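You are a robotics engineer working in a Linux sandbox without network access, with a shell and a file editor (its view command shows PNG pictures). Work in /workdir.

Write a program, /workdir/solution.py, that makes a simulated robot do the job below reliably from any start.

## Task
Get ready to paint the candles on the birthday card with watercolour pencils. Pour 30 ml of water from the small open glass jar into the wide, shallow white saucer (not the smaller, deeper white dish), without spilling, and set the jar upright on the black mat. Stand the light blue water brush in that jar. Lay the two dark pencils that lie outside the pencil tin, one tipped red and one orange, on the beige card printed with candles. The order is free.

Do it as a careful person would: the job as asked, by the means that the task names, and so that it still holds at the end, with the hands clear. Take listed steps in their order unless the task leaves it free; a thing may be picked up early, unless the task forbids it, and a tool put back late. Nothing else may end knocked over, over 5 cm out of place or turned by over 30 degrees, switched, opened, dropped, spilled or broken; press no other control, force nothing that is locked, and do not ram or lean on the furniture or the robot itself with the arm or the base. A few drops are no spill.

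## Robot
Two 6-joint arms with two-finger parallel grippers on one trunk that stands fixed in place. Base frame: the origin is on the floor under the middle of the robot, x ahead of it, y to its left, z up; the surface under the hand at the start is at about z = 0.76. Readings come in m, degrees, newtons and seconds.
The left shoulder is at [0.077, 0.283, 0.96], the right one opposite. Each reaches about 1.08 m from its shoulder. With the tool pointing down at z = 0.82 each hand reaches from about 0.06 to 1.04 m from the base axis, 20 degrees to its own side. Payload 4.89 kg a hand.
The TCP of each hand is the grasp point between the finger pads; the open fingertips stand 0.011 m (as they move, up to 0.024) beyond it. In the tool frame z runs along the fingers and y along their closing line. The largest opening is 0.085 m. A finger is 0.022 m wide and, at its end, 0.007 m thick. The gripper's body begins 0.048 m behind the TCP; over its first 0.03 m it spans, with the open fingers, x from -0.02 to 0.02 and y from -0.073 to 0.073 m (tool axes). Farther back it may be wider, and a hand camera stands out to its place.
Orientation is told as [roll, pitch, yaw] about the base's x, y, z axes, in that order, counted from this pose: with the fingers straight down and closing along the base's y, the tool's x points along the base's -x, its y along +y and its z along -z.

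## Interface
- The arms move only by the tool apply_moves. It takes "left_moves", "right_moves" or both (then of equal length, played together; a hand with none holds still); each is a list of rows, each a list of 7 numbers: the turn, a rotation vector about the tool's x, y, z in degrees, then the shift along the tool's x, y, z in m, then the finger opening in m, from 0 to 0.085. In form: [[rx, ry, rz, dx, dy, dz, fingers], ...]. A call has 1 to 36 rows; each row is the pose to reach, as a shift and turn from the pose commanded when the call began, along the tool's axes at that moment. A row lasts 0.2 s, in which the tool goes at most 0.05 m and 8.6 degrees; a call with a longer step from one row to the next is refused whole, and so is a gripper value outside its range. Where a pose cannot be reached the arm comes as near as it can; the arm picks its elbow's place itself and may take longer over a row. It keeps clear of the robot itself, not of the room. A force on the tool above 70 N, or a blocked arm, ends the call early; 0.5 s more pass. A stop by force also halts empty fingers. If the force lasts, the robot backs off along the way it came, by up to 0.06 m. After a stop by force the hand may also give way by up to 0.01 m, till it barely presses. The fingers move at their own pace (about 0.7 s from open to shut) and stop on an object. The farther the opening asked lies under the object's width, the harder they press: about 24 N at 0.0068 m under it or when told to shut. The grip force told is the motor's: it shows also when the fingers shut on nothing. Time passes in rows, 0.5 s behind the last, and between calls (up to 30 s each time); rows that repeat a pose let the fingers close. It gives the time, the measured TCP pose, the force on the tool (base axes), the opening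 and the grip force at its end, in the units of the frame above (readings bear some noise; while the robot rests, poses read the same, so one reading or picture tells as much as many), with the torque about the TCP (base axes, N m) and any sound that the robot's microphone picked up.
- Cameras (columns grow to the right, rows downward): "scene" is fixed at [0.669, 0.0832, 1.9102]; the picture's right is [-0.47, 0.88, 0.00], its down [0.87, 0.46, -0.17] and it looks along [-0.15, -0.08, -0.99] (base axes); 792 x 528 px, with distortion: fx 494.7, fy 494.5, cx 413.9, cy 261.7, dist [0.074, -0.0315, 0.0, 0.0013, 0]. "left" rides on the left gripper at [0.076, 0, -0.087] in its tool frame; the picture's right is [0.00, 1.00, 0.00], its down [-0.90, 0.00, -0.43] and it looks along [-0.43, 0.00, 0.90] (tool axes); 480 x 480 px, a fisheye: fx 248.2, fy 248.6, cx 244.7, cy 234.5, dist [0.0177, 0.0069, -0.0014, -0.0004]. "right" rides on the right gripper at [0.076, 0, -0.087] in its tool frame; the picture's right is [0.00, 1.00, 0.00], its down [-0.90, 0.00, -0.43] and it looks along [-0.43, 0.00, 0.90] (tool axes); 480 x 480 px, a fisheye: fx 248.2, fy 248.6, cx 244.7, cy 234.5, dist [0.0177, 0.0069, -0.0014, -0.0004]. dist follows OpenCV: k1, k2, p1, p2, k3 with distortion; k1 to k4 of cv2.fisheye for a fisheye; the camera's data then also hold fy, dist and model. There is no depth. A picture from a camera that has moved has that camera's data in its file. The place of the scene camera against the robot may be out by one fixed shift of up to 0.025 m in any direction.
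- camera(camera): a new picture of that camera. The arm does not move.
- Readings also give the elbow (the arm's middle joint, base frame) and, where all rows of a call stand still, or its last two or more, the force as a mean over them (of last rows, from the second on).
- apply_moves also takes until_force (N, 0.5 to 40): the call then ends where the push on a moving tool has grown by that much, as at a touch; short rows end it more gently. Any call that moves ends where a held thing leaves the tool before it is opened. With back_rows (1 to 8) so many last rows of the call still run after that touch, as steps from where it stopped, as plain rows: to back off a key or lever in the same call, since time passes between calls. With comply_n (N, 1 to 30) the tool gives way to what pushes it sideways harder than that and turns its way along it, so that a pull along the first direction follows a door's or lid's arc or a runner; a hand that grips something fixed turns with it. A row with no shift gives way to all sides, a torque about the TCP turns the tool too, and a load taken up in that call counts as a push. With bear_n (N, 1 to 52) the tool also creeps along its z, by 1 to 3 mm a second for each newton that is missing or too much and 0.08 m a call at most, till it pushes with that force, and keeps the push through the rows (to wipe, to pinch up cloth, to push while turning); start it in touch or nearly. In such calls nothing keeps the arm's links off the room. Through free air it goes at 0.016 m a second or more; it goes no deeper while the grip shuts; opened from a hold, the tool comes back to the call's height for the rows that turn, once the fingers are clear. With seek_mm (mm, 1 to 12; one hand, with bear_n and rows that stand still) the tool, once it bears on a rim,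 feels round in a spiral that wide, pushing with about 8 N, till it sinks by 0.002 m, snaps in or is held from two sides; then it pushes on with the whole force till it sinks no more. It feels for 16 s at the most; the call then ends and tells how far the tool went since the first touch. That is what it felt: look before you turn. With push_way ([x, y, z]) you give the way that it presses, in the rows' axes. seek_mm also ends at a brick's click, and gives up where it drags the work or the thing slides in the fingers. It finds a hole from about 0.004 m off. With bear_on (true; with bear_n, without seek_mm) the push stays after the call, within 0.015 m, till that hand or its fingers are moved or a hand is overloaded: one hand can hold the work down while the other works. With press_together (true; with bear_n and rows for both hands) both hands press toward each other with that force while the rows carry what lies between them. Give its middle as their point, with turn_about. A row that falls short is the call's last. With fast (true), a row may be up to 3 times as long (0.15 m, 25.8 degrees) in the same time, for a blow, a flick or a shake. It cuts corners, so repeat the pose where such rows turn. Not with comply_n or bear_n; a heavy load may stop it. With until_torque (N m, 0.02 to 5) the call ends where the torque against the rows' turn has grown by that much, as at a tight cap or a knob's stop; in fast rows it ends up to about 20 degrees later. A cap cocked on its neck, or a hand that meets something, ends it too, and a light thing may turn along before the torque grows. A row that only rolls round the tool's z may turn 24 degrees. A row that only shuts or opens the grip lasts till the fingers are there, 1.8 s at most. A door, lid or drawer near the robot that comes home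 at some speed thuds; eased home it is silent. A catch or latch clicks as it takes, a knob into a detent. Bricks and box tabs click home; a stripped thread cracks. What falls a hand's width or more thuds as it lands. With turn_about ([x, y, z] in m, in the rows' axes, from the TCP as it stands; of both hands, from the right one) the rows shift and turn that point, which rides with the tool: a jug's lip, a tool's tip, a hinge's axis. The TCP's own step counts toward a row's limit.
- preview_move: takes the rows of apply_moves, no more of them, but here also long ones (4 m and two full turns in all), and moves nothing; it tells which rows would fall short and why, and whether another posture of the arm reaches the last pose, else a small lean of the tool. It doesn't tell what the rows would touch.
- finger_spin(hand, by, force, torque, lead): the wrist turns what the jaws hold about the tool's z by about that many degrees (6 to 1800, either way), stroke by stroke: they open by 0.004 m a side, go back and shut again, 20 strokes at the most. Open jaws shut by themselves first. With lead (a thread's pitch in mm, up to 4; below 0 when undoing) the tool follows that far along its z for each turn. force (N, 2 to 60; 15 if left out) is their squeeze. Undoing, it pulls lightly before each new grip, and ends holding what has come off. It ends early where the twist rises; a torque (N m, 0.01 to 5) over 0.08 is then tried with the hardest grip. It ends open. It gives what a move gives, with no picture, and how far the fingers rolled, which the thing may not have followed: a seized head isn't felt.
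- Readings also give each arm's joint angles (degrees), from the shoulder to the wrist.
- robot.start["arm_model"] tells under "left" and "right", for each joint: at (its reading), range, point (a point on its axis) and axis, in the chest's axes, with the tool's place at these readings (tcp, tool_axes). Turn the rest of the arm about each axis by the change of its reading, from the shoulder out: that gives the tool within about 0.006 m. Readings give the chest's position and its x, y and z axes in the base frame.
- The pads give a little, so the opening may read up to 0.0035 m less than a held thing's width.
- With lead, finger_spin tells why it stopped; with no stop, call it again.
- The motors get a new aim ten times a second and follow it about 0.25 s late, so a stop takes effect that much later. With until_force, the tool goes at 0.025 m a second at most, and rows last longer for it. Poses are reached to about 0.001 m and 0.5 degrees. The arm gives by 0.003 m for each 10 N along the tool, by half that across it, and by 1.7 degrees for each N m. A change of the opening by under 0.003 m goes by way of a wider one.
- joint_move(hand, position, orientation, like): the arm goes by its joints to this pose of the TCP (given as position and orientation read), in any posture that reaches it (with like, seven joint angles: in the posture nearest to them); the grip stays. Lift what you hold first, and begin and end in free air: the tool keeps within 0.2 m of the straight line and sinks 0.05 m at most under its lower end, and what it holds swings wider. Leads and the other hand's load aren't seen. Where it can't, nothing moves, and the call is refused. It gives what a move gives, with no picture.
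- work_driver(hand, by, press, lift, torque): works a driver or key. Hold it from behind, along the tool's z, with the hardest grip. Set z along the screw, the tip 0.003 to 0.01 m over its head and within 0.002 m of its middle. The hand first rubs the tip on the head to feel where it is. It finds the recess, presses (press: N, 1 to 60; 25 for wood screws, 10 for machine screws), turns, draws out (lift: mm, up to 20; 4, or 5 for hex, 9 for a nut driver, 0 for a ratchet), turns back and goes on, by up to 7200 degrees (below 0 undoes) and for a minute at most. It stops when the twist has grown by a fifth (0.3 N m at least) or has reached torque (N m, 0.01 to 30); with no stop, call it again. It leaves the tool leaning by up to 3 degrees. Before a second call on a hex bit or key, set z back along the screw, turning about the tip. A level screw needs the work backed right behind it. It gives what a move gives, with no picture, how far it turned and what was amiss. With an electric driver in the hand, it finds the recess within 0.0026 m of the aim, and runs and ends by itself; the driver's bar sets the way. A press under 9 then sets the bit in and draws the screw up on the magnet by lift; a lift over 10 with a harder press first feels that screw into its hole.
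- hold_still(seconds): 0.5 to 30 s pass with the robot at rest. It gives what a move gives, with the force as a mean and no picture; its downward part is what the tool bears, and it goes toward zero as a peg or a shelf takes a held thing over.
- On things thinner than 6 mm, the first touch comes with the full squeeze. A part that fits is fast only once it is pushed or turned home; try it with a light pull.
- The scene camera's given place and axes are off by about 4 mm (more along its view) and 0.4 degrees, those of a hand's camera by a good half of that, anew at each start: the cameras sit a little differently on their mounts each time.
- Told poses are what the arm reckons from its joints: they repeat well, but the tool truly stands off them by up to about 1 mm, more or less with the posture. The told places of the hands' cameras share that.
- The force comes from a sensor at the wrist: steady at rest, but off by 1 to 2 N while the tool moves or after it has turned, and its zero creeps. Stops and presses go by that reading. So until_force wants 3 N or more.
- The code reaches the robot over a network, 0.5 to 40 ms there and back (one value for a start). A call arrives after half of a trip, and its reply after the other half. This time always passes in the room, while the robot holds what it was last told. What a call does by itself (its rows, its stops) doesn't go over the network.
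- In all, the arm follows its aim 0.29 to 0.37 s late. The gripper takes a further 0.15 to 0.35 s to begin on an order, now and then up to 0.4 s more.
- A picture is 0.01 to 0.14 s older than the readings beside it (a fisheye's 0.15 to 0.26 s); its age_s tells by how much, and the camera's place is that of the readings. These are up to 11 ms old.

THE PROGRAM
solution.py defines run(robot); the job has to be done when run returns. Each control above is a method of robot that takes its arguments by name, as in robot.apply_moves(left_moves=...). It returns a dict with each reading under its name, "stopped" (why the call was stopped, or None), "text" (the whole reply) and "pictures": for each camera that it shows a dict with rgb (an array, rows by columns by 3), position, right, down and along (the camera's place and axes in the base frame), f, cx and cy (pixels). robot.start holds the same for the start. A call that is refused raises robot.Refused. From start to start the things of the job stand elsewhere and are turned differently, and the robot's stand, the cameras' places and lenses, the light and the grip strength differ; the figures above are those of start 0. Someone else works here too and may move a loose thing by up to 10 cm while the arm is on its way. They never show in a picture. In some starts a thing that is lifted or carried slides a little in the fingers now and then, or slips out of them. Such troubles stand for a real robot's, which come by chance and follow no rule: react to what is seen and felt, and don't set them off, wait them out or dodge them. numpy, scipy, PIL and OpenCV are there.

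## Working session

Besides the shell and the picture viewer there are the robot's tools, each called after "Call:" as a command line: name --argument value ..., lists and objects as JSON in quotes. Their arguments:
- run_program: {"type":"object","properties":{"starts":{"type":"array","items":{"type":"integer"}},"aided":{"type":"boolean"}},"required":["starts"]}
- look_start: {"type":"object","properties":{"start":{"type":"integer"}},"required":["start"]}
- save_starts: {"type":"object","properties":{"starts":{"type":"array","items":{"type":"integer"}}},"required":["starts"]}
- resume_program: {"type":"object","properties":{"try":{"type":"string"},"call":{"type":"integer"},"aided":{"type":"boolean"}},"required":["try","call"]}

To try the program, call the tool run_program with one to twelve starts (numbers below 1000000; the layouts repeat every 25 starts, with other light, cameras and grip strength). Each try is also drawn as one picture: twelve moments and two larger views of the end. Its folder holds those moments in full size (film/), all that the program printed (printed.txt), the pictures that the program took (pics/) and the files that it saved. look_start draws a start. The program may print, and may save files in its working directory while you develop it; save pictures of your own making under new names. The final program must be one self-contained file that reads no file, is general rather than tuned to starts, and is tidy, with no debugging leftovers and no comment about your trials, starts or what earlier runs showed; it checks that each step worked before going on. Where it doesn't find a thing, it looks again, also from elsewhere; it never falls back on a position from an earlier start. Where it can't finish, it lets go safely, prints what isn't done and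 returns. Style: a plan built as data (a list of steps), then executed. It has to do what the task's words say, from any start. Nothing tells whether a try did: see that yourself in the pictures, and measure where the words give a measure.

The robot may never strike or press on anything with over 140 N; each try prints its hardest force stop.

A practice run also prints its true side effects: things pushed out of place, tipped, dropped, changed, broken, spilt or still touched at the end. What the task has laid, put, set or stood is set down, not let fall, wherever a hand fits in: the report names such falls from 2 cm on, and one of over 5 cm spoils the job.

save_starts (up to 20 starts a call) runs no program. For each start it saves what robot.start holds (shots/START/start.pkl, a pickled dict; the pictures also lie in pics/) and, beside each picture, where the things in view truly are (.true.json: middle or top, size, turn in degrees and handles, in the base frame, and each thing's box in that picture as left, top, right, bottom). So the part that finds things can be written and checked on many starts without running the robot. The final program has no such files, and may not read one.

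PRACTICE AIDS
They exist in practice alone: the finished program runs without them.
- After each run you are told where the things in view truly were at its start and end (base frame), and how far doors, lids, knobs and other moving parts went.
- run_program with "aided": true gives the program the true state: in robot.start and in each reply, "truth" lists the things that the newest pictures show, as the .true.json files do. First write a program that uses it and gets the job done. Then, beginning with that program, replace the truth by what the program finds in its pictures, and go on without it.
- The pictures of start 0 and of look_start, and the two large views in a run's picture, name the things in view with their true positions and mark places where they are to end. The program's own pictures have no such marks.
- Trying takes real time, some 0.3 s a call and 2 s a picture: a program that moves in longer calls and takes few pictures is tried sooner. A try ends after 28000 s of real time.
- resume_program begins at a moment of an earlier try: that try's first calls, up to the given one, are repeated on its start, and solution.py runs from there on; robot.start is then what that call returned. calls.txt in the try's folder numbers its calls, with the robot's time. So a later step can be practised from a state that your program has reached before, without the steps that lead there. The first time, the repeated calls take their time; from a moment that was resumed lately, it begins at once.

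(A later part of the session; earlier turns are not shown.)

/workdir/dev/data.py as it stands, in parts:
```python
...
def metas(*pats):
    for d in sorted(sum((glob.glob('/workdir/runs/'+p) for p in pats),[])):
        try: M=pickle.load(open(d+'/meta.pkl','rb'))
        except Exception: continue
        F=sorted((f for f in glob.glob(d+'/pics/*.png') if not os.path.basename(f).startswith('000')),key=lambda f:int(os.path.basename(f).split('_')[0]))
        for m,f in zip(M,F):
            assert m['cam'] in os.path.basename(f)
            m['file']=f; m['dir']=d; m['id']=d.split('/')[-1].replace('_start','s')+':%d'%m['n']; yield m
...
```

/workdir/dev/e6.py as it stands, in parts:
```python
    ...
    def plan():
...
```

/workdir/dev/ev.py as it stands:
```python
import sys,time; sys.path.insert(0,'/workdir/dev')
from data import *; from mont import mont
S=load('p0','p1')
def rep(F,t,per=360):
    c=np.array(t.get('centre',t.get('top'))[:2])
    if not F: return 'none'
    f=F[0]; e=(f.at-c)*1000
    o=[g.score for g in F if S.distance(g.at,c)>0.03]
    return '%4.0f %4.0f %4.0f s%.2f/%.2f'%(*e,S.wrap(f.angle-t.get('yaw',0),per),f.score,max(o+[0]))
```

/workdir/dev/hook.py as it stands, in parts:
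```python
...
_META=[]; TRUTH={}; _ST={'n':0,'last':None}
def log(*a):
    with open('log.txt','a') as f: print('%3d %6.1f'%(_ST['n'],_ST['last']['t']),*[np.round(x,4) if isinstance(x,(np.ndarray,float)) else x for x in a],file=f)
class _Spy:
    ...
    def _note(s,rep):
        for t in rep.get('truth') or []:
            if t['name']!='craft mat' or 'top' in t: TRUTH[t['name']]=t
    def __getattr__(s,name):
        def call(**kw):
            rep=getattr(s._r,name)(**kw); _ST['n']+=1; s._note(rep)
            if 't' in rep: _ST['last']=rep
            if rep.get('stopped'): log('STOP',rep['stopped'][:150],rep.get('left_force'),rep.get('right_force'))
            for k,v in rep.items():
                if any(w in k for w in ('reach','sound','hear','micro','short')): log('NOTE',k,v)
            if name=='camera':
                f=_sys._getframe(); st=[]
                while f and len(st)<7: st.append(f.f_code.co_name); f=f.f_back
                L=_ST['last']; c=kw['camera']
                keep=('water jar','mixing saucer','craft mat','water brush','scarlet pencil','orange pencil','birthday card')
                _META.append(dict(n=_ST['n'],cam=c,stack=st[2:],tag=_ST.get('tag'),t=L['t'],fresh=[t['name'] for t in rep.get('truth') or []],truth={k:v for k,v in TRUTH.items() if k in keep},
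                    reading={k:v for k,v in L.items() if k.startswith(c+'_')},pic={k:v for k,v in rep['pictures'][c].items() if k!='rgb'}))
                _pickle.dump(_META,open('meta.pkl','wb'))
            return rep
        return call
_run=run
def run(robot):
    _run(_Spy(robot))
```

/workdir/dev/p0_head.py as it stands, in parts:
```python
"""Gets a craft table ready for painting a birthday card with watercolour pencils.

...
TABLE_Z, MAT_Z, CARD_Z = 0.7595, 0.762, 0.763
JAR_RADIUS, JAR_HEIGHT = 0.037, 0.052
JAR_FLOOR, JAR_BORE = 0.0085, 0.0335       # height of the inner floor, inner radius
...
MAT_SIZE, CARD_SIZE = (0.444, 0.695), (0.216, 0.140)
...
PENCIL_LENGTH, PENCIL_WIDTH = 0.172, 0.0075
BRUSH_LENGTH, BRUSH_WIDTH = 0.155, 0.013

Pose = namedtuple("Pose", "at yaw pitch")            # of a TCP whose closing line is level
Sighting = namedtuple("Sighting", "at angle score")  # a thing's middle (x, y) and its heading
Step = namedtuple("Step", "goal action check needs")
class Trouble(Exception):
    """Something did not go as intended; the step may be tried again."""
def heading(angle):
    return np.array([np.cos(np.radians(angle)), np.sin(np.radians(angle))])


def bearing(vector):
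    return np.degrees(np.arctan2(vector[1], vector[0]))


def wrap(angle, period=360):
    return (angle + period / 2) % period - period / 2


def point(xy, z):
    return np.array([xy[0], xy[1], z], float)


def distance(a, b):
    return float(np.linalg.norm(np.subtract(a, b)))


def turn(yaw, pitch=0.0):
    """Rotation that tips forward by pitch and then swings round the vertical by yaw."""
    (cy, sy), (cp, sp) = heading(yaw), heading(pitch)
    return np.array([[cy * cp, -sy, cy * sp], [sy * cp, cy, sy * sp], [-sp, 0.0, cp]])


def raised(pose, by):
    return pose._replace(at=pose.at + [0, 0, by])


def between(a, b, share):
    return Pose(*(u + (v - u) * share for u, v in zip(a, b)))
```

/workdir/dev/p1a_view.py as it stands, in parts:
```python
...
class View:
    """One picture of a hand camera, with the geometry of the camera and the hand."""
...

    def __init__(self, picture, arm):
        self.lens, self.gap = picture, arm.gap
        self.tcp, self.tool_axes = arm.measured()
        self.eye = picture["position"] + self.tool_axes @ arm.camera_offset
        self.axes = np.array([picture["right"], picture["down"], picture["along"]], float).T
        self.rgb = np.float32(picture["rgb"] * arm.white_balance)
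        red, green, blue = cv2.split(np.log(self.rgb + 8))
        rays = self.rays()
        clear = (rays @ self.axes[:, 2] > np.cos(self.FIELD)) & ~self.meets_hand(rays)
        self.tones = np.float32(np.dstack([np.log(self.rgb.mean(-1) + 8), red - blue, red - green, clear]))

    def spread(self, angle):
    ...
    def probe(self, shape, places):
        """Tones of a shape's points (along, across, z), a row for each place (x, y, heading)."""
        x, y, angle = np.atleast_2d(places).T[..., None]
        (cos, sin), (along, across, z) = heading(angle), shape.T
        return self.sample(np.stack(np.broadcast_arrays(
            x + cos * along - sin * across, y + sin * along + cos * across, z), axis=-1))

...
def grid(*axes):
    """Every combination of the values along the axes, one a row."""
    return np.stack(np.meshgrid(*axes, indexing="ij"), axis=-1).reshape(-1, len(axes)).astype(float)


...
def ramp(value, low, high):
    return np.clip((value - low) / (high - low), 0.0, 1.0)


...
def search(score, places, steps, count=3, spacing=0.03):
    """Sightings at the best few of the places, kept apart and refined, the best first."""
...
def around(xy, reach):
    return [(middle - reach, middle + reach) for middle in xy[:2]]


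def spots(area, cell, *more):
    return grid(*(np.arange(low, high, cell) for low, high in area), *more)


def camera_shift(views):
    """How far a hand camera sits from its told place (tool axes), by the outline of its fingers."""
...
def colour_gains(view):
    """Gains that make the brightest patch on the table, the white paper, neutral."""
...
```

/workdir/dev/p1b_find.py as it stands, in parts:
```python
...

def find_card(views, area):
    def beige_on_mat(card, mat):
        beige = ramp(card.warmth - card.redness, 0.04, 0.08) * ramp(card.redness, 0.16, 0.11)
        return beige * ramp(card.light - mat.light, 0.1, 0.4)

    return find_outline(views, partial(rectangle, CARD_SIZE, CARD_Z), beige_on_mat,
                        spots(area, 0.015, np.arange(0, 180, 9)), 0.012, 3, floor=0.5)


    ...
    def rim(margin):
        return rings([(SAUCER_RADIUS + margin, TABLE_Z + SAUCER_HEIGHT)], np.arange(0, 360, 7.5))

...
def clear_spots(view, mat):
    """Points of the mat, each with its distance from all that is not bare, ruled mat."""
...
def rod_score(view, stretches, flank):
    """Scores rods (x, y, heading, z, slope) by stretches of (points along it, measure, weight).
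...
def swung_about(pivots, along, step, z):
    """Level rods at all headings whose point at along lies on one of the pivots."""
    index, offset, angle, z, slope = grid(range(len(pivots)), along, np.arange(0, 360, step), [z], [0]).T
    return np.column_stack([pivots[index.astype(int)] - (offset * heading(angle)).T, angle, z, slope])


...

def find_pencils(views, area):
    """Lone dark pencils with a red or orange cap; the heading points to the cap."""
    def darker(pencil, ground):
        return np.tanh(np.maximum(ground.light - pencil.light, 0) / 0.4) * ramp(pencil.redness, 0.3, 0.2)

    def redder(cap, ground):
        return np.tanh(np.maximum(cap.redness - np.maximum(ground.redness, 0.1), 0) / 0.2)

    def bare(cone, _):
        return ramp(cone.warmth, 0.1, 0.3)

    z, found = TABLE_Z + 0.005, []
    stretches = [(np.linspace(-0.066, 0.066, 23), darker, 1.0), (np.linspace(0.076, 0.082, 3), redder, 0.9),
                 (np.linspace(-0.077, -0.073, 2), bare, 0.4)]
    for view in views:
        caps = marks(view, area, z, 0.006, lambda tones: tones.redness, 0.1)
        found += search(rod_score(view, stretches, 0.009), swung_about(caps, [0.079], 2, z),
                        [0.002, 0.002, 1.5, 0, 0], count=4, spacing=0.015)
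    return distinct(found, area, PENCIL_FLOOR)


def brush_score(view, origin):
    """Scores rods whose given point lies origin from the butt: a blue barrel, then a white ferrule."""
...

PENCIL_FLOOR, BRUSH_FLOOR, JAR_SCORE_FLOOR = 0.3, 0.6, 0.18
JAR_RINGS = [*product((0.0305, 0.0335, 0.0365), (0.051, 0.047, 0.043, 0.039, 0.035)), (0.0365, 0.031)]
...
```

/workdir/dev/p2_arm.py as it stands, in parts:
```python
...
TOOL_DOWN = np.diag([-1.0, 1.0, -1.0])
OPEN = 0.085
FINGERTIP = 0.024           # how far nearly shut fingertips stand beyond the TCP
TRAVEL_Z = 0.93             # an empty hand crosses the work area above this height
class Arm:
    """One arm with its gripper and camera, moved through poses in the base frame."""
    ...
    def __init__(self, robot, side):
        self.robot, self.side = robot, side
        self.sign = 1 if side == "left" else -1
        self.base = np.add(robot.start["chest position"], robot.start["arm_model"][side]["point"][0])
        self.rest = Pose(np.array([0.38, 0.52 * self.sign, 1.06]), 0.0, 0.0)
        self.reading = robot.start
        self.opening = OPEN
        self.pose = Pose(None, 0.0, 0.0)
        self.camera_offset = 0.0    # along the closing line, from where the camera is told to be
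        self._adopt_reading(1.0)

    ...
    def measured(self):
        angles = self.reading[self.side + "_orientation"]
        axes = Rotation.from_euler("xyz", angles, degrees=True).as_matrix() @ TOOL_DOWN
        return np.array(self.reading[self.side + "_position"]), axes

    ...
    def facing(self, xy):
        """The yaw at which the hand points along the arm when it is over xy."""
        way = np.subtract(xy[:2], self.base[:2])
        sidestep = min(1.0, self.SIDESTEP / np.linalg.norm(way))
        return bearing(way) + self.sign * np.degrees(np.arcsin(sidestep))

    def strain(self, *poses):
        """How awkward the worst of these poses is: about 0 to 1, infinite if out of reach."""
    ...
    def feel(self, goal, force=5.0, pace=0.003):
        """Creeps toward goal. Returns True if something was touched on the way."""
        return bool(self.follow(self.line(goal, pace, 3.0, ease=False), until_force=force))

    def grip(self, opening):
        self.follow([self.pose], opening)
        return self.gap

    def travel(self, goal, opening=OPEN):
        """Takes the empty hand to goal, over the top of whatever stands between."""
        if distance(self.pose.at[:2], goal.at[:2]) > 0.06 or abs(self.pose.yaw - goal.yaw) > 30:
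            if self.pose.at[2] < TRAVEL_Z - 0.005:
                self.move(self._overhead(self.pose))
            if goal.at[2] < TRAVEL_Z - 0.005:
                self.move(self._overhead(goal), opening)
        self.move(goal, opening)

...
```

View /workdir/v/m.png

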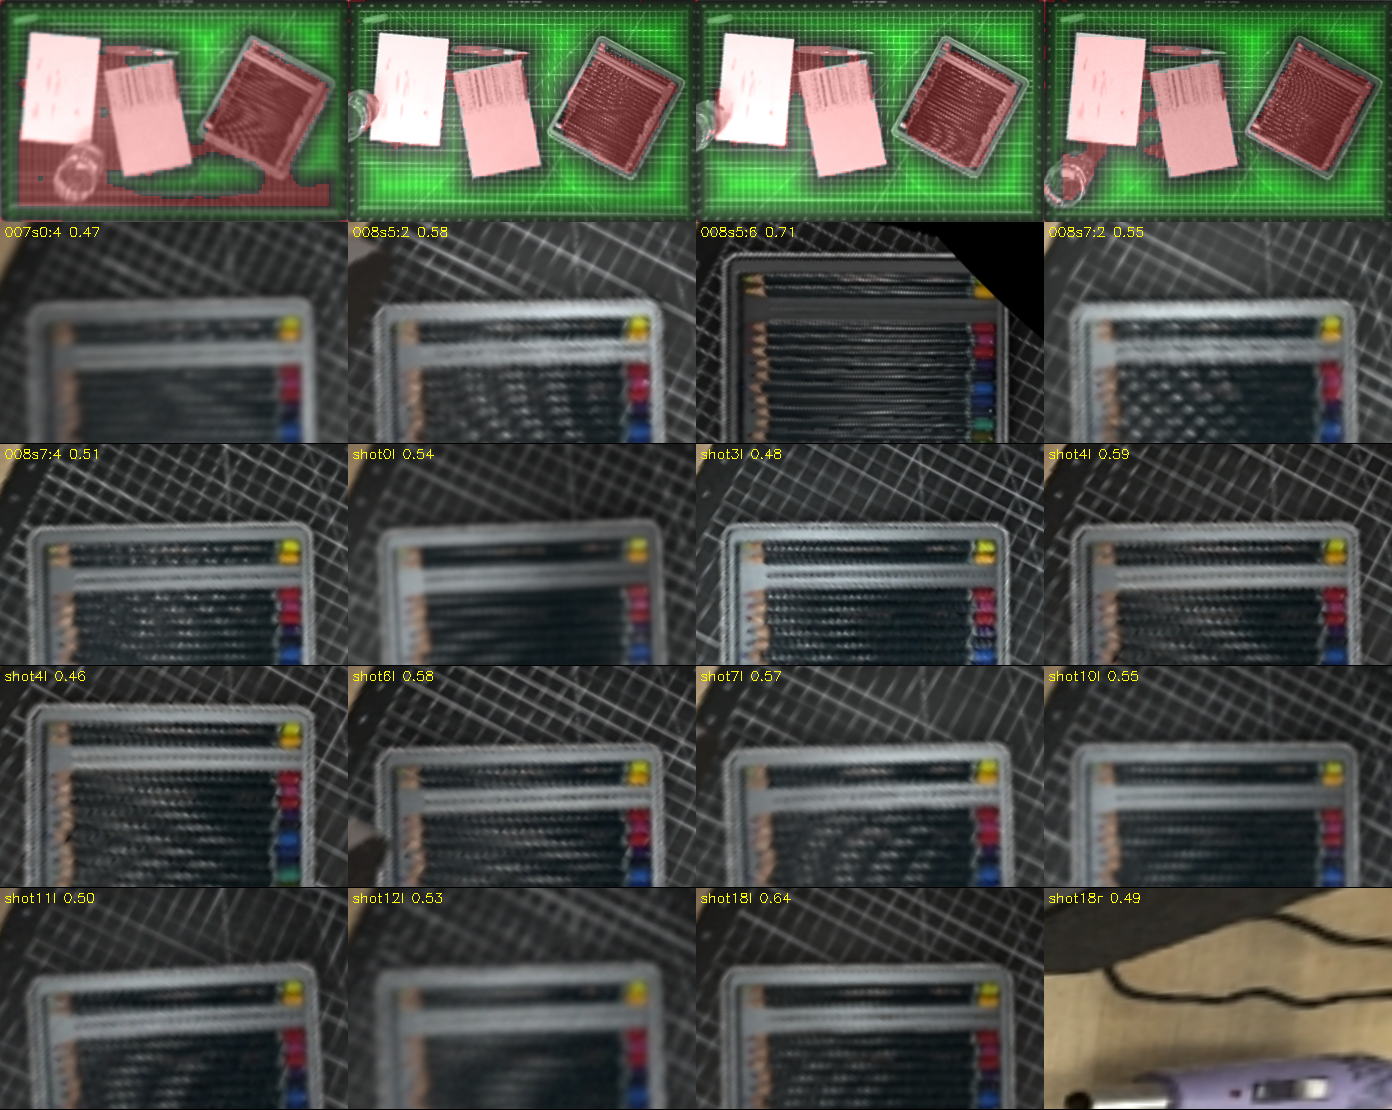

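```bash
cd /workdir; python - <<'E'
s=open('dev/p1b_find.py').read()
s=s.replace('''        found += search(rod_score(view, stretches, 0.009), swung_about(caps, [0.079], 2, z),
                        [0.002, 0.002, 1.5, 0, 0], count=4, spacing=0.015)
''','''        pencils = search(rod_score(view, stretches, 0.009), swung_about(caps, [0.079], 2, z),
                         [0.002, 0.002, 1.5, 0, 0], count=6, spacing=0.015)
        found += [pencil for pencil in pencils if not lies_in_tin(view, pencil)]
''')
s=s.replace('''def find_pencils(''','''def lies_in_tin(view, pencil):
    """Whether a row of dark pencils with vivid caps lies alongside this one."""
    place, sides = [*pencil.at, pencil.angle], np.arange(-28, 29) * 0.002
    caps = view.probe(grid([0.079], sides, [CARD_Z + 0.002]), place)
    bodies = view.probe(grid(np.linspace(-0.06, 0.06, 13), sides, [CARD_Z + 0.002]), place)
    light = bodies.light.reshape(13, -1).mean(0)
    pencils = ((caps.redness[0] > 0.3) | (caps.warmth[0] < -0.3)) & (light < light[28] + 0.4)
    return max(pencils[sides > 0.007].mean(), pencils[sides < -0.007].mean()) > 0.3


def find_pencils(''')
s=s.replace('''PENCIL_FLOOR, BRUSH_FLOOR, JAR''','''def brush_in_hand(view, pinch):
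    """How far the held brush has slid toward its butt, and how steeply it really slopes."""
    slide, sink, slope = grid(np.arange(-0.012, 0.03, 0.001), [-0.004, 0, 0.004], np.arange(-10, 70) - pinch.pitch).T
    scores = []
    for swing, aside in product((-4, -2, 0, 2, 4), (-0.001, 0.001)):
        run, rise = heading(slope)
        origins = np.column_stack([-slide * run, aside + 0 * run, sink - slide * rise]) @ turn(pinch.yaw).T + pinch.at
        rods = np.column_stack([origins[:, :2], pinch.yaw + swing + 0 * run, origins[:, 2], slope])
        scores.append(brush_score(view, BRUSH_HOLD)(rods))
    best = np.argmax(np.max(scores, axis=0))
    return slide[best], slope[best], np.max(scores)


def brush_stands(view, jar):
    """How well the picture shows the brush leaning out of the jar, its butt on the jar's floor."""
    angle, aside, back, slope = grid(np.arange(0, 360, 3), [-0.008, -0.004, 0, 0.004, 0.008], [0.022, 0.027, 0.032],
                                     [37, 40, 43, 46]).T
    butts = jar.at + (aside * heading(angle + 90) - back * heading(angle)).T
    return brush_score(view, 0.0)(np.column_stack([butts, angle, MAT_Z + 0.0125 + 0 * back, slope])).max()


PENCIL_FLOOR, BRUSH_FLOOR, JAR''')
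open('dev/p1b_find.py','w').write(s)

s=open('dev/p2_arm.py').read()
s=s.replace('''        self.camera_offset = 0.0    # along the closing line, from where the camera is told to be
''','''        self.camera_offset, self.white_balance = np.zeros(3), np.ones(3)
''')
a=s.index("    def travel(")
s=s[:a]+'''    def travel(self, goal):
        """Takes the empty hand to goal, over the top of whatever stands between."""
        if distance(self.pose.at[:2], goal.at[:2]) > 0.06 or abs(self.pose.yaw - goal.yaw) > 30:
            for end in (self.pose, goal):
                if end.at[2] < TRAVEL_Z - 0.005:
                    self.move(self.within_reach(end._replace(at=point(end.at, TRAVEL_Z))))
        self.move(goal, OPEN)

    def within_reach(self, pose):
        """The pose itself, or one shifted along the arm as far as it takes to reach it."""
        inward = point(-heading(self.facing(pose.at)), 0)
        options = [pose._replace(at=pose.at + way * shift * inward)
                   for shift in np.arange(0, 0.2, 0.01) for way in (1, -1)]
        return next((option for option in options if self.strain(option) < np.inf), pose)

    def park(self):
        if distance(self.pose.at, self.rest.at) > 0.01:
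            self.travel(self.rest)

    def look(self):
        return View(self.robot.camera(camera=self.side)["pictures"][self.side], self)


'''
open('dev/p2_arm.py','w').write(s)
s=open('dev/p0_head.py').read()
s=s.replace("BRUSH_LENGTH, BRUSH_WIDTH = 0.155, 0.013\n","BRUSH_LENGTH, BRUSH_WIDTH = 0.155, 0.013\nBRUSH_HOLD = 0.098                         # from the butt; this part stays outside the jar\n")
open('dev/p0_head.py','w').write(s)
E
rm dev/p1c_hold.py
cat > dev/p3_desk.py <<'E'
# ------------------------------------------------------------------------------------- the table

WORK_AREA = [(0.15, 1.15), (-0.55, 0.75)]
MAT_AREA = [(0.55, 1.1), (-0.1, 0.45)]      # where the middle of the mat may be
LOOKOUTS = {"left": [(0.62, 0.18, 1.14, -20), (0.80, 0.18, 1.06, -25), (0.47, 0.36, 1.10, 0)],
            "right": [(0.62, -0.13, 1.14, -20), (0.80, -0.05, 1.06, -25), (0.47, -0.1, 1.10, 0)]}
LOOKOUT_SHIFTS = [(0, 0, 0), (0.05, 0.1, -0.06), (-0.05, -0.1, -0.06)]


def nearer(thing, xy):
    return distance(thing.at, xy)


def inside(xy, sheet, size, margin=0.0):
    """Whether xy lies on a rectangular sheet, at least margin from its edges."""
    offset = point(xy[:2] - sheet.at, 0) @ turn(sheet.angle)
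    return bool(np.all(np.abs(offset[:2]) < np.divide(size, 2) - margin))


def cheapest(options, what):
    """Of (cost, choice) pairs, the choice that costs least."""
    cost, choice = min(options, key=lambda option: option[0], default=(np.inf, None))
    if cost == np.inf:
        raise Trouble(f"no way to {what}")
    return choice


class Desk:
    """The two arms, and what they have seen of the table and done to it."""

    def __init__(self, robot):
        self.robot = robot
        self.arms = [Arm(robot, "left"), Arm(robot, "right")]
        self.known = {}             # the latest sighting of each thing
        self.surveys = 0
        self.spots = []             # clear places on the mat for the jar, the best first
        self.hold = None            # a JarHold while the jar is in a hand
        self.lug_yaws = []          # yaws of a hand at which it met the jar's wire lugs ...
        self.clear_yaws = []        # ... and at which it did not
        self.fill = None            # ml in the jar before pouring
        self.poured = 0.0

    def use(self, arm):
        for other in self.arms:
            if other is not arm:
                other.park()
        return arm

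    def survey(self):
        """Looks over the whole table, each time from somewhat different places."""
        views = []
        for arm in self.arms:
            for *at, pitch in LOOKOUTS[arm.side]:
                pose = Pose(np.add(at, LOOKOUT_SHIFTS[self.surveys % len(LOOKOUT_SHIFTS)]), 0.0, pitch)
                self.use(arm).travel(arm.within_reach(pose))
                views.append(arm.look())
            if not self.surveys:
                arm.camera_offset, arm.white_balance = camera_shift(views[-3:-1]), colour_gains(views[-3])
                for view in views[-3:]:
                    view.calibrate(arm)
        self.surveys += 1
        for name, area in (("mat", MAT_AREA), *product(("card", "saucer", "jar", "brush", "pencil"), [WORK_AREA])):
            self.sight(name, views, area)
        if "mat" in self.known and not self.spots:
            self.choose_spots(views[0])

    def choose_spots(self, view):
        places, room = clear_spots(view, self.known["mat"])
        near = self.known.get("saucer", self.known["mat"]).at
        cost = places[:, 0] + 0.3 * np.linalg.norm(places - near, axis=1) - 4 * np.minimum(room, 0.07)
        for index in np.argsort(cost):
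            if room[index] > 0.055 and all(distance(places[index], spot) > 0.09 for spot in self.spots):
                self.spots.append(places[index])

    def sight(self, name, views, area=None):
        """Looks for a thing in pictures, by default near its last place. Returns it, or None."""
        finder = {"mat": find_mat, "card": find_card, "saucer": find_saucer, "jar": find_jar,
                  "brush": find_brush, "pencil": self.loose_pencils}[name]
        last = self.known.pop(name, None)
        found = finder(views, area or around(last.at, 0.12))
        if found:
            best = [thing for thing in found if thing.score > 0.8 * found[0].score]
            self.known[name] = found[0] if area else min(best, key=lambda thing: distance(thing.at, last.at))
        return self.known.get(name)

    def loose_pencils(self, views, area):
        return [pencil for pencil in find_pencils(views, area) if not self.on_card(pencil)]

    def on_card(self, pencil):
        ends = [pencil.at + way * PENCIL_LENGTH / 2 * heading(pencil.angle) for way in (1, -1)]
        return "card" in self.known and all(inside(end, self.known["card"], CARD_SIZE) for end in ends)

    def surface(self, xy):
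        return MAT_Z if inside(xy, self.where("mat"), MAT_SIZE, -0.015) else TABLE_Z

    def where(self, name):
        """The thing as last seen; if it is lost, the table is searched for it."""
        for _ in LOOKOUT_SHIFTS:
            if name not in self.known:
                self.survey()
        if name not in self.known:
            raise Trouble(f"the {name} is not to be found")
        return self.known[name]

    def look_at(self, xy, height=TRAVEL_Z, swing=0):
        """Takes a hand over xy and returns its picture."""
        options = []
        for arm, pitch, back in product(self.arms, (-25, -10), np.arange(0, 0.3, 0.02)):
            yaw = arm.facing(xy) + swing
            pose = Pose(point(xy - back * heading(yaw), height), yaw, pitch)
            detour = distance(arm.pose.at, pose.at) + (distance(arm.pose.at, arm.rest.at) < 0.01) * 0.3
            options.append((0.3 * arm.strain(pose) + 10 * back + (pitch + 25) / 50 + detour, (arm, pose)))
        arm, pose = cheapest(options, "look there")
        self.use(arm).travel(pose)
        return arm.look()

    def inspect(self, name, height=TRAVEL_Z):
        """Looks at a thing from close by, wherever it is now. Returns it and the picture."""
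        for swing in (0, 30, -30):
            view = self.look_at(self.where(name).at, height, swing)
            if self.sight(name, [view]):
                return self.known[name], view
        raise Trouble(f"the {name} cannot be made out from close by")

    def approach(self, name, plan, heights):
        """Brings a hand down over a thing in stages and aims anew from a picture at each.
        plan(sighting) gives the arm and its grasp. Returns them, and the last picture."""
        for _ in range(4):
            thing = self.where(name)
            arm, grasp = plan(thing)
            for height in heights:
                self.use(arm).travel(arm.within_reach(raised(grasp, height)))
                view = arm.look()
                last, thing = thing, self.sight(name, [view])
                if not thing or distance(thing.at, last.at) > 0.012 or abs(wrap(thing.angle - last.angle, 180)) > 10:
                    break
                grasp = Pose(grasp.at + point(thing.at - last.at, 0), grasp.yaw + wrap(thing.angle - last.angle, 180),
                             grasp.pitch)
            else:
                return arm, grasp, view
        raise Trouble(f"the {name} is never where it was last seen")


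E
cat > dev/p4_jar.py <<'E'
# --------------------------------------------------------------------------------------- the jar

POUR_ML, POUR_TOLERANCE = 30.0, 4.0
JAR_KEEPS = [(24, 59), (30.5, 55), (40, 50), (47, 46), (72, 32)]    # (ml, the tilt that leaves them in)
JAR_GRIP = 0.022            # height of the TCP over the jar's foot, about that of its centre of mass
JAR_HOVER = 0.053           # from the grasp up to where the fingers are clear of the rim
JAR_CARRY_Z = MAT_Z + 0.023
POUR_PITCH = -25            # of the hand on the upright jar; its camera then sees into the mouth
STEEPEST_PITCH = -44


class JarHold:
    """The jar in a hand. A jar's Pose is that of the middle of its foot, with its tilt as the pitch."""

    def __init__(self, arm, firm):
        self.arm, self.firm, self.first_yaw = arm, firm, arm.pose.yaw
        self.pitch = arm.pose.pitch                             # the hand's when the jar is upright
        self.foot = np.array([0, 0, MAT_Z - arm.pose.at[2]])    # from the TCP, in the jar's axes
        self.watch = JarWatch(arm.look(), arm.pose, self.foot)

    @property
    def pose(self):
        hand = self.arm.pose
        tilt = hand.pitch - self.pitch
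        return Pose(hand.at + turn(hand.yaw, tilt) @ self.foot, hand.yaw, tilt)

    def hand(self, jar):
        return jar_hand(jar, self.pitch, self.foot)

    def move(self, jar, pace=0.02, spin=5.0):
        """Takes the jar to a pose, then looks how it sits in the fingers. Returns the picture."""
        self.arm.move(self.hand(jar), pace=pace, spin=spin)
        return self.check()

    def check(self):
        view = self.arm.look()
        seat = self.watch.update(view) if self.arm.gap > 0.06 else None
        if not seat:
            self.firm = False
            raise Trouble("the jar has slipped out of the fingers")
        self.foot, self.pitch = seat
        if distance(self.foot, [0, 0, -JAR_GRIP]) > 0.012 or abs(self.pitch - POUR_PITCH) > 10:
            self.firm = False
        return view

    def carry(self, xy, yaw):
        """Carries the jar upright and low, in short legs. Returns the last picture."""
        goal = Pose(point(xy, JAR_CARRY_Z), yaw, 0.0)
        for _ in range(50):
            jar = self.pose
            if jar.at[2] < JAR_CARRY_Z - 0.004:
                self.move(Pose(point(jar.at, JAR_CARRY_Z), jar.yaw, 0.0), pace=0.008)
                continue
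            legs = np.ceil(max(distance(jar.at, goal.at) / 0.045, abs(jar.yaw - yaw) / 25, 1))
            view = self.move(between(jar, goal, 1 / legs)._replace(pitch=0.0))
            if distance(self.pose.at, goal.at) < 0.004:
                return view
        raise Trouble("the jar does not stay put in the fingers")


def jar_hand(jar, pitch, foot=(0, 0, -JAR_GRIP)):
    return Pose(jar.at - turn(jar.yaw, jar.pitch) @ foot, jar.yaw, max(pitch + jar.pitch, STEEPEST_PITCH - 1))


def pouring(saucer, yaw, tilt):
    """The jar's pose with its lip over the saucer's middle and its foot just clear of the rim."""
    lip = point(saucer, JAR_CARRY_Z + JAR_HEIGHT * np.cos(np.radians(tilt)))
    return Pose(lip - turn(yaw, tilt) @ [JAR_RADIUS, 0, JAR_HEIGHT], yaw, tilt)


def pour_options(arm, saucer):
    yaws = [(abs(swing) / 60, arm.facing(saucer) + swing) for swing in range(-60, 61, 15)]
    return [(cost + arm.strain(*(jar_hand(pouring(saucer, yaw, tilt), POUR_PITCH) for tilt in (0, 30, 58))), yaw)
            for cost, yaw in yaws]


def stand_options(arm, xy, pitch, yaws=range(-60, 61, 5)):
    """Costs of the yaws at which the arm might take or leave an upright jar at xy."""
    grasps = [jar_hand(Pose(point(xy, MAT_Z), yaw, 0), pitch) for yaw in yaws]
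    return [(arm.strain(grasp, raised(grasp, JAR_HOVER)) + abs(grasp.yaw - arm.facing(xy)) / 60, grasp.yaw)
            for grasp in grasps]


def plan_jar_grasp(desk, jar):
    """Prefers a grasp to pour with; failing that, one to fetch the jar nearer with."""
    options = []
    for arm, pitch in product(desk.arms, (POUR_PITCH, -32, -38, STEEPEST_PITCH)):
        onward = min(stand_options(arm, desk.spots[0], pitch))[0] + (POUR_PITCH - pitch) / 20
        onward += min(min(pour_options(arm, desk.known["saucer"].at))[0], 5) if pitch == POUR_PITCH else 5
        for cost, yaw in stand_options(arm, jar.at, pitch):
            cost += sum(10 * ramp(abs(wrap(yaw - lug, 180)), 65, 20) for lug in desk.lug_yaws)
            cost += min((ramp(abs(wrap(yaw - clear, 180)), 0, 20) for clear in desk.clear_yaws), default=0)
            options.append((cost + onward, (arm, jar_hand(Pose(point(jar.at, MAT_Z), yaw, 0), pitch))))
    return cheapest(options, "reach the jar")


def take_jar(desk):
    """Grips the jar, if possible by its bare glass. Two wire lugs stand out from its neck; they are
    felt as a touch on the way down or as too wide a grip, and the hand then tries another side."""
    desk.where("saucer")
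    desk.inspect("jar")
    while True:
        arm, grasp, view = desk.approach("jar", partial(plan_jar_grasp, desk), [JAR_HOVER])
        if desk.fill is None and grasp.pitch == POUR_PITCH:
            desk.fill = water_in_jar(view, desk.known["jar"])
        arm.move(raised(grasp, JAR_HOVER - 0.003))
        touched = arm.feel(grasp)
        if touched:
            arm.move(raised(arm.pose, 0.002))
        if arm.grip(0) < 0.066:
            raise Trouble("the fingers missed the jar")
        clean = not touched and arm.gap < 2 * JAR_RADIUS + 0.001
        (desk.clear_yaws if clean else desk.lug_yaws).append(grasp.yaw)
        other_side = plan_jar_grasp(desk, desk.known["jar"])[1].yaw
        if clean or any(abs(wrap(other_side - lug, 180)) < 30 for lug in desk.lug_yaws):
            desk.hold = JarHold(arm, firm=clean and grasp.pitch == POUR_PITCH)
            return
        release(arm, OPEN, JAR_HOVER)


def set_jar_down(desk):
    """Stands the jar on a clear spot of the mat."""
    if not desk.hold:
        take_jar(desk)
    hold, arm = desk.hold, desk.hold.arm
    for spot in desk.spots:
        cost, yaw = min(stand_options(arm, spot, hold.pitch))
        if cost == np.inf:
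            continue
        hold.carry(spot, yaw)
        arm.feel(hold.hand(Pose(point(spot, MAT_Z - 0.005), yaw, 0.0)), pace=0.002)
        if hold.pose.at[2] < MAT_Z + 0.006:
            release_jar(desk)
            return
    raise Trouble("no spot on the mat is clear for the jar")


def release_jar(desk):
    hold, desk.hold = desk.hold, None
    swing = hold.arm.pose.yaw - hold.first_yaw
    desk.lug_yaws, desk.clear_yaws = ([yaw + swing for yaw in yaws] for yaws in (desk.lug_yaws, desk.clear_yaws))
    desk.known["jar"] = Sighting(hold.pose.at[:2], 0.0, 0.0)
    release(hold.arm, OPEN, JAR_HOVER)


def tip_jar(desk, saucer, yaw):
    """Tips the jar, ever more slowly, to the tilt at which it keeps all but the wanted water."""
    hold, (amounts, tilts) = desk.hold, np.transpose(JAR_KEEPS)
    target = np.interp(desk.fill - POUR_ML, amounts, tilts)
    for _ in range(14):
        missing = target - hold.pose.pitch
        if missing < 0.6 or not hold.firm:
            break
        stride = missing if missing < 3 else min(missing / 2, 15)
        hold.move(pouring(saucer, yaw, hold.pose.pitch + stride), pace=0.005, spin=3 if missing > 25 else 1)
        if stride == missing:
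            desk.robot.hold_still(seconds=3)
            hold.check()
        desk.poured = max(desk.poured, desk.fill - np.interp(-hold.pose.pitch, -tilts, amounts))
    for tilt in np.linspace(hold.pose.pitch, 0, 5)[1:]:
        hold.move(pouring(saucer, yaw, tilt), pace=0.005, spin=3)


def pour_water(desk):
    desk.inspect("saucer")
    take_jar(desk)
    for _ in range(3):
        saucer = desk.known["saucer"]
        cost, yaw = min(pour_options(desk.hold.arm, saucer.at))
        if cost == np.inf or not desk.hold.firm:
            break
        view = desk.hold.carry(pouring(saucer.at, yaw, 0).at, yaw)
        seen = saucer_past_jar(view, desk.hold.pose, saucer)
        if not seen:
            break
        desk.known["saucer"] = seen
        if distance(seen.at, saucer.at) < 0.008:
            tip_jar(desk, saucer.at, yaw)
            break
    set_jar_down(desk)


def water_is_poured(desk):
    return desk.poured > POUR_ML - POUR_TOLERANCE


def jar_is_on_mat(desk):
    jar, _ = desk.inspect("jar")
    return inside(jar.at, desk.where("mat"), MAT_SIZE, JAR_RADIUS) and not inside(jar.at, desk.where("card"), CARD_SIZE, -JAR_RADIUS)


E
cat > dev/p5_rods.py <<'E'
# ----------------------------------------------------------------------------- pencils and brush

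PENCIL_LIFT = 0.036         # clears all that lies on the table but the jar
BRUSH_LIFT = 0.065          # clears the jar too
BRUSH_SLOPE = 40            # of the brush as it rests on the jar's floor and rim
BRUSH_SEAT = 0.018          # from the TCP to the axis of the held brush


def fingertips_at(tips):
    """The hand's pose when the lowest edges of its nearly shut fingertips are at this pose."""
    lift = 0.011 * abs(np.sin(np.radians(tips.pitch)))
    return tips._replace(at=tips.at + [0, 0, lift] + FINGERTIP * turn(tips.yaw, tips.pitch)[:, 2])


def pinch(arm, grasp, width, squeeze, lift):
    """Picks a thin thing up from the table with the fingertips."""
    arm.move(raised(grasp, 0.02), width + 0.016)
    arm.grip(width + 0.016)
    if arm.feel(grasp):
        if arm.pose.at[2] > grasp.at[2] + 0.004:
            raise Trouble("something is in the way of the fingers")
        arm.move(raised(arm.pose, 0.001))
    arm.grip(squeeze)
    ensure_held(arm, width)
    arm.move(raised(grasp, lift), pace=0.015)
    ensure_held(arm, width)


def ensure_held(arm, width):
    if not max(width - 0.004, arm.opening + 0.0015) < arm.gap < width + 0.005:
        raise Trouble("the fingers do not hold what they should")


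def release(arm, opening, rise):
    arm.grip(opening)
    arm.move(arm.within_reach(raised(arm.pose, rise)), pace=0.02)


def lanes(card):
    """Where the pencils may lie on the card, with the cost of lying off its middle."""
    return [(abs(aside) * 20, card.at + aside * heading(card.angle + 90)) for aside in (-0.02, 0.02, -0.045, 0.045)]


def lay_options(desk, arm, grasp, laid):
    """Costs of the poses at which the pencil taken at grasp could be let go on the card."""
    card, options = desk.known["card"], []
    for (cost, lane), flip in product(lanes(card), (-180, 0, 180)):
        if all(abs((lane - other.at) @ heading(other.angle + 90)) > 0.028 for other in laid):
            pose = fingertips_at(Pose(point(lane, CARD_Z + 0.001), card.angle + flip, grasp.pitch))
            options.append((cost + arm.strain(pose, raised(pose, 0.05)) + abs(pose.yaw - grasp.yaw) / 300, pose))
    return options


def plan_pencil_grasp(desk, laid, pencil):
    options = []
    desk.where("card")
    for arm, flip, pitch in product(desk.arms, (-360, -180, 0, 180, 360), (0, -10, -20, -30)):
        grasp = fingertips_at(Pose(point(pencil.at, desk.surface(pencil.at) + 0.0005), pencil.angle + flip, pitch))
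        cost = arm.strain(grasp, raised(grasp, 0.05)) - pitch / 15 + distance(arm.base[:2], pencil.at)
        options += [(cost + onward, (arm, grasp)) for onward, _ in lay_options(desk, arm, grasp, laid)]
    return cheapest(options, "take the pencil to the card")


def way_round(arm, goal, jar):
    """The shortest way, with one bend at most, that keeps a held pencil clear of the jar."""
    options = []
    for x, y, part in grid(*[np.arange(-0.3, 0.31, 0.05)] * 2, [0.5, 0, 1]):
        bend = between(arm.pose, goal, part)._replace(at=(arm.pose.at + goal.at) / 2 + [x, y, 0])
        way = [between(a, b, k / 12) for a, b in ((arm.pose, bend), (bend, goal)) for k in range(1, 13)]
        offsets = np.abs([point(jar.at - pose.at[:2], 0) @ turn(pose.yaw) for pose in way])
        gaps = np.hypot(np.maximum(offsets[:, 0] - PENCIL_LENGTH / 2, 0), offsets[:, 1]) - JAR_RADIUS
        length = distance(arm.pose.at, bend.at) + distance(bend.at, goal.at) + 0.02 * np.hypot(x, y)
        options.append((length + 0.02 * abs(part - 0.5) + 30 * np.maximum(0.035 - gaps, 0).sum(), way))
    for _, way in sorted(options, key=lambda option: option[0]):
        if arm.strain(*way) < np.inf:
            return [way[11], goal]
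    raise Trouble("no way to carry the pencil to the card")


def pencils_on_card(desk):
    _, view = desk.inspect("card", height=0.96)
    desk.laid = [pencil for pencil in find_pencils([view], around(desk.known["card"].at, 0.1)) if desk.on_card(pencil)]
    return len(desk.laid)


def lay_pencil(desk):
    jar = desk.where("jar")
    arm, grasp, _ = desk.approach("pencil", partial(plan_pencil_grasp, desk, desk.laid), [0.13, 0.05])
    pinch(arm, grasp, PENCIL_WIDTH, 0.0, PENCIL_LIFT)
    del desk.known["pencil"]
    for _ in range(3):
        card, goal = desk.known["card"], cheapest(lay_options(desk, arm, arm.pose, desk.laid), "reach the card")
        for pose in way_round(arm, goal._replace(at=point(goal.at, arm.pose.at[2])), jar):
            arm.move(pose, pace=0.03)
            ensure_held(arm, PENCIL_WIDTH)
        seen = find_card([arm.look()], around(card.at, 0.12), least=0.25)
        if not seen or distance(seen[0].at, card.at) < 0.012:
            break
        desk.known["card"] = seen[0]
    arm.feel(goal)
    release(arm, PENCIL_WIDTH + 0.016, 0.04)


def brush_hand(butt, yaw, slope, hold=BRUSH_HOLD, droop=0.0):
    """The hand's pose that puts the brush's butt there; droop is how it hangs in the fingers."""
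    pitch = droop - slope
    return Pose(butt + turn(yaw, -slope)[:, 0] * hold + turn(yaw, pitch)[:, 2] * BRUSH_SEAT, yaw, pitch)


def brush_way_in(jar, yaw, *seat):
    """The hand's poses with the brush over the jar, inside it, and leaning on its floor and rim."""
    butts = [(-0.011, JAR_HEIGHT + 0.018), (-0.011, JAR_FLOOR + 0.022), (-0.0265, JAR_FLOOR + 0.005)]
    return [brush_hand(point(jar.at + ahead * heading(yaw), MAT_Z + up), yaw, BRUSH_SLOPE, *seat) for ahead, up in butts]


def lean_options(desk, arm, yaw):
    """Costs of the headings in which the brush could lean out of the jar, best away from the card."""
    jar, options = desk.known["jar"], []
    for lean in arm.facing(jar.at) + np.arange(-120, 121, 15):
        over_card = ramp(abs(wrap(lean - bearing(desk.known["card"].at - jar.at))), 90, 0)
        options.append((arm.strain(*brush_way_in(jar, lean)) + abs(lean - yaw) / 300 + 0.5 * over_card, lean))
    return options


def plan_brush_grasp(desk, brush):
    butt = point(brush.at - BRUSH_LENGTH / 2 * heading(brush.angle), desk.surface(brush.at) + BRUSH_WIDTH / 2)
    options = []
    desk.where("jar"), desk.where("card")
    for arm, flip in product(desk.arms, (-360, 0, 360)):
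        grasp = brush_hand(butt, brush.angle + flip, 0)
        cost = arm.strain(grasp, raised(grasp, BRUSH_LIFT)) + distance(arm.base[:2], brush.at)
        options.append((cost + min(lean_options(desk, arm, grasp.yaw))[0], (arm, grasp)))
    return cheapest(options, "take the brush to the jar")


def stand_brush(desk):
    arm, grasp, _ = desk.approach("brush", partial(plan_brush_grasp, desk), [0.13, 0.05])
    pinch(arm, grasp, 0.0155, 0.007, BRUSH_LIFT)
    del desk.known["brush"]
    arm.look()
    for _ in range(3):
        jar = desk.known["jar"]
        over, inside_jar, resting = brush_way_in(jar, cheapest(lean_options(desk, arm, arm.pose.yaw), "reach the jar"))
        arm.move(over, pace=0.02)
        ensure_held(arm, 0.0155)
        seen = desk.sight("jar", [arm.look()])
        if not seen:
            break
        if distance(seen.at, jar.at) < 0.006:
            arm.feel(inside_jar) or arm.feel(resting, pace=0.002)
            arm.grip(0.02)
            arm.grip(0.045)
            arm.move(arm.within_reach(arm.pose._replace(at=arm.pose.at - 0.07 * arm.axes[:, 2])), pace=0.02)
            return
    arm.move(raised(grasp, BRUSH_LIFT), pace=0.02)
    raise Trouble("the jar is no longer under the brush")


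def brush_is_in_jar(desk):
    jar, view = desk.inspect("jar", height=0.96)
    return brush_stands(view, jar) > 0.45


E
cat > dev/p6_plan.py <<'E'
# -------------------------------------------------------------------------------------- the plan

ATTEMPTS = 6


def make_plan():
    look = Step("find the mat and a clear spot on it", Desk.survey, lambda desk: bool(desk.spots), [])
    pour = Step("pour 30 ml of water from the jar into the saucer", pour_water, water_is_poured, [look])
    jar = Step("set the jar upright on the mat", set_jar_down, jar_is_on_mat, [look])
    first = Step("lay the first pencil on the card", lay_pencil, lambda desk: pencils_on_card(desk) >= 1, [look])
    second = Step("lay the second pencil on the card", lay_pencil, lambda desk: pencils_on_card(desk) >= 2, [first])
    brush = Step("stand the water brush in the jar", stand_brush, brush_is_in_jar, [jar])
    return [look, pour, jar, first, second, brush]


def let_go(desk):
    """Sets down whatever a hand still holds and lifts the open hand clear."""
    for arm in desk.arms:
        if arm.opening < OPEN and arm.gap > arm.opening + 0.003:
            arm.feel(fingertips_at(arm.pose._replace(at=point(arm.pose.at + FINGERTIP * arm.axes[:, 2], TABLE_Z))))
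        if desk.hold and desk.hold.arm is arm:
            release_jar(desk)
        elif arm.opening < OPEN:
            release(arm, min(arm.gap + 0.016, OPEN), 0.06)
            arm.grip(OPEN)


def attempt(desk, work):
    """Returns what work(desk) does; after trouble it makes the hands safe and returns None."""
    try:
        return work(desk)
    except (Trouble, desk.robot.Refused) as trouble:
        print(f"Trouble: {trouble}")
        if work is not let_go:
            attempt(desk, let_go)
        return None


def achieve(desk, step):
    """Repeats a step's action until its check passes."""
    for _ in range(ATTEMPTS):
        if attempt(desk, step.check):
            return True
        attempt(desk, step.action)
    return bool(attempt(desk, step.check))


def execute(plan, desk):
    """Works through the plan, then once more to mend what has been disturbed. Returns what is left."""
    undone = []
    for _ in range(2):
        failed, undone = undone, []
        for step in plan:
            if step in failed or any(need in undone for need in step.needs) or not achieve(desk, step):
                undone.append(step)
    return undone


def run(robot):
    desk = Desk(robot)
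    undone = execute(make_plan(), desk)
    attempt(desk, lambda desk: desk.use(None))
    for step in undone:
        print(f"Not done: {step.goal}")
    if not undone:
        print(f"Done; about {desk.poured:.0f} ml poured.")
E
cat > dev/stub.py <<'E'


def water_in_jar(view,jar): return 70.0
def saucer_past_jar(view,pose,saucer): return Sighting(np.array(TRUTH['mixing saucer']['centre'][:2]),0,1)
class JarWatch:
    def __init__(s,view,pose,foot): s.foot,s.pitch=foot,pose.pitch
    def update(s,view):
        Q=view.tool_axes; y,p=bearing(Q[:,1])-90,bearing([-Q[2,2],Q[2,0]]); T=TRUTH['water jar']
        if p-s.pitch>8 and abs(T['tilt']-(p-s.pitch))>1.2: s.pitch=p-T['tilt']
        f=(np.array(T['centre'])-view.tcp)@turn(y,p-s.pitch)-[0,0,0.026]; f[1]=0
        if distance(f,s.foot)>0.002: s.foot=f
        return s.foot,s.pitch
E
python - <<'E'
s=open('/workdir/dev/p1a_view.py').read()
a=s.index("    def __init__(self, picture, arm):"); b=s.index("        red, green, blue")
s=s[:a]+'''    def __init__(self, picture, arm):
        self.lens, self.gap = picture, arm.gap
        self.tcp, self.tool_axes = arm.measured()
        self.axes = np.array([picture["right"], picture["down"], picture["along"]], float).T
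        self.calibrate(arm)

    def calibrate(self, arm):
        """Applies what is known of this camera's true place and colour cast."""
        self.eye = self.lens["position"] + self.tool_axes @ arm.camera_offset
        self.rgb = np.float32(self.lens["rgb"] * arm.white_balance)
'''+s[b:]
open('/workdir/dev/p1a_view.py','w').write(s)
s=open('/workdir/dev/p1b_find.py').read()
s=s.replace("def find_card(views, area):","def find_card(views, area, least=0.6):").replace("0.012, 3, floor=0.5)","0.012, 3, 0.5, least)")
open('/workdir/dev/p1b_find.py','w').write(s)
s=open('/workdir/dev/hook.py').read()
s=s.replace("while f and len(st)<7","while f and len(st)<9").replace("tag=_ST.get('tag')","tag='/'.join(x for x in st[2:6] if x not in ('attempt','achieve','execute','<lambda>','run'))")
s=s.replace("                _pickle.dump(","""                _log_view(_META[-1])
                _pickle.dump(""")
s=s.replace("_run=run\n","""def _log_view(m):
    if 'check' in m['stack'] or '__init__' in m['stack']:
        c=m['cam']; r=m['reading']; T=TRUTH['water jar']; Q=Rotation.from_euler('xyz',r[c+'_orientation'],degrees=True).as_matrix()@TOOL_DOWN
        y,p=bearing(Q[:,1])-90,bearing([-Q[2,2],Q[2,0]])
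        if '__init__' in m['stack']: _ST['p0']=p
        log('  hold',m['stack'][4],np.round((np.array(T['centre'])-r[c+'_position'])@turn(y,p-_ST['p0'])*1000),'tilt',T['tilt'],'hand %.1f'%(p-_ST['p0']),'gap',r[c+'_finger_gap'],'y%.0f p%.0f'%(y,p))
import builtins as _b,time as _time
def print(*a): log('PRINT',*a); _b.print(*a)
_sight=Desk.sight
def _s(self,name,views,area=None):
    t=_time.time(); r=_sight(self,name,views,area)
    ns={'mat':['craft mat'],'card':['birthday card'],'saucer':['mixing saucer'],'jar':['water jar'],'brush':['water brush'],'pencil':['scarlet pencil','orange pencil']}[name]
    log('sight',name,len(views),'NONE' if not r else '%s %.0f s%.2f err %.0f'%(np.round(r.at,3),r.angle,r.score,1000*min([distance(r.at,(TRUTH[n].get('centre') or TRUTH[n]['top'])[:2]) for n in ns if n in TRUTH]+[9])),'%.1fs'%(_time.time()-t))
    return r
Desk.sight=_s
_run=run
""")
open('/workdir/dev/hook.py','w').write(s)
E
cat > dev/t.py <<'E'
from ev import *
for d in ('007*','008*5','008*7','008*9'):
    V=list(views(S,[m for m in metas(d) if m['tag'] in ('near','mid','far')])); T=V[-1][0]['truth']; V=[v for m,v in V]; A=[(0.15, 1.15), (-0.55, 0.75)]
    for f,n,a in ((S.find_mat,'craft mat',[(0.55, 1.1), (-0.1, 0.45)]),(S.find_card,'birthday card',A),(S.find_saucer,'mixing saucer',A),(S.find_jar,'water jar',A),(S.find_brush,'water brush',A),(S.find_pencils,'scarlet pencil',A)):
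        t=time.time(); print(d,n,rep(f(V,a),T[n]),round(time.time()-t,1))
E
python dev/t.py
```

```text
007* craft mat   -4   -2   90 s0.72/0.00 0.6
007* birthday card   -3   -0   10 s0.89/0.00 4.5
007* mixing saucer   -3    5   90 s0.80/0.00 2.8
007* water jar    0    1  -70 s0.25/0.00 11.4
007* water brush   -1    3  178 s0.97/0.75 0.8
007* scarlet pencil   -4    1    1 s0.99/0.98 1.1
008*5 craft mat    1   -6   90 s0.66/0.00 0.6
008*5 birthday card   -1   -2   10 s0.87/0.00 4.3
008*5 mixing saucer none 2.7
008*5 water jar   -0   -0  101 s0.32/0.00 8.3
008*5 water brush   -1   -1 -178 s0.97/0.69 1.1
008*5 scarlet pencil   -4 -433 -150 s0.98/0.98 1.1
008*7 craft mat   -2    1   90 s0.66/0.00 0.4
008*7 birthday card   -1   -1   11 s0.85/0.00 3.4
008*7 mixing saucer   -1    2   90 s0.70/0.00 2.1
008*7 water jar    1    2 -134 s0.26/0.00 8.4
008*7 water brush    1   -0 -178 s0.97/0.73 1.0
008*7 scarlet pencil   -3    2   -0 s0.99/0.98 1.1
008*9 craft mat    1   -4   90 s0.72/0.00 0.5
008*9 birthday card   -1   -1   10 s0.88/0.00 3.3
008*9 mixing saucer   -2    2   90 s0.87/0.00 2.1
008*9 water jar   -0   -0   30 s0.38/0.00 7.9
008*9 water brush   -3   -2  175 s0.97/0.71 0.9
008*9 scarlet pencil   29 -462  -88 s0.98/0.98 1.1
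```

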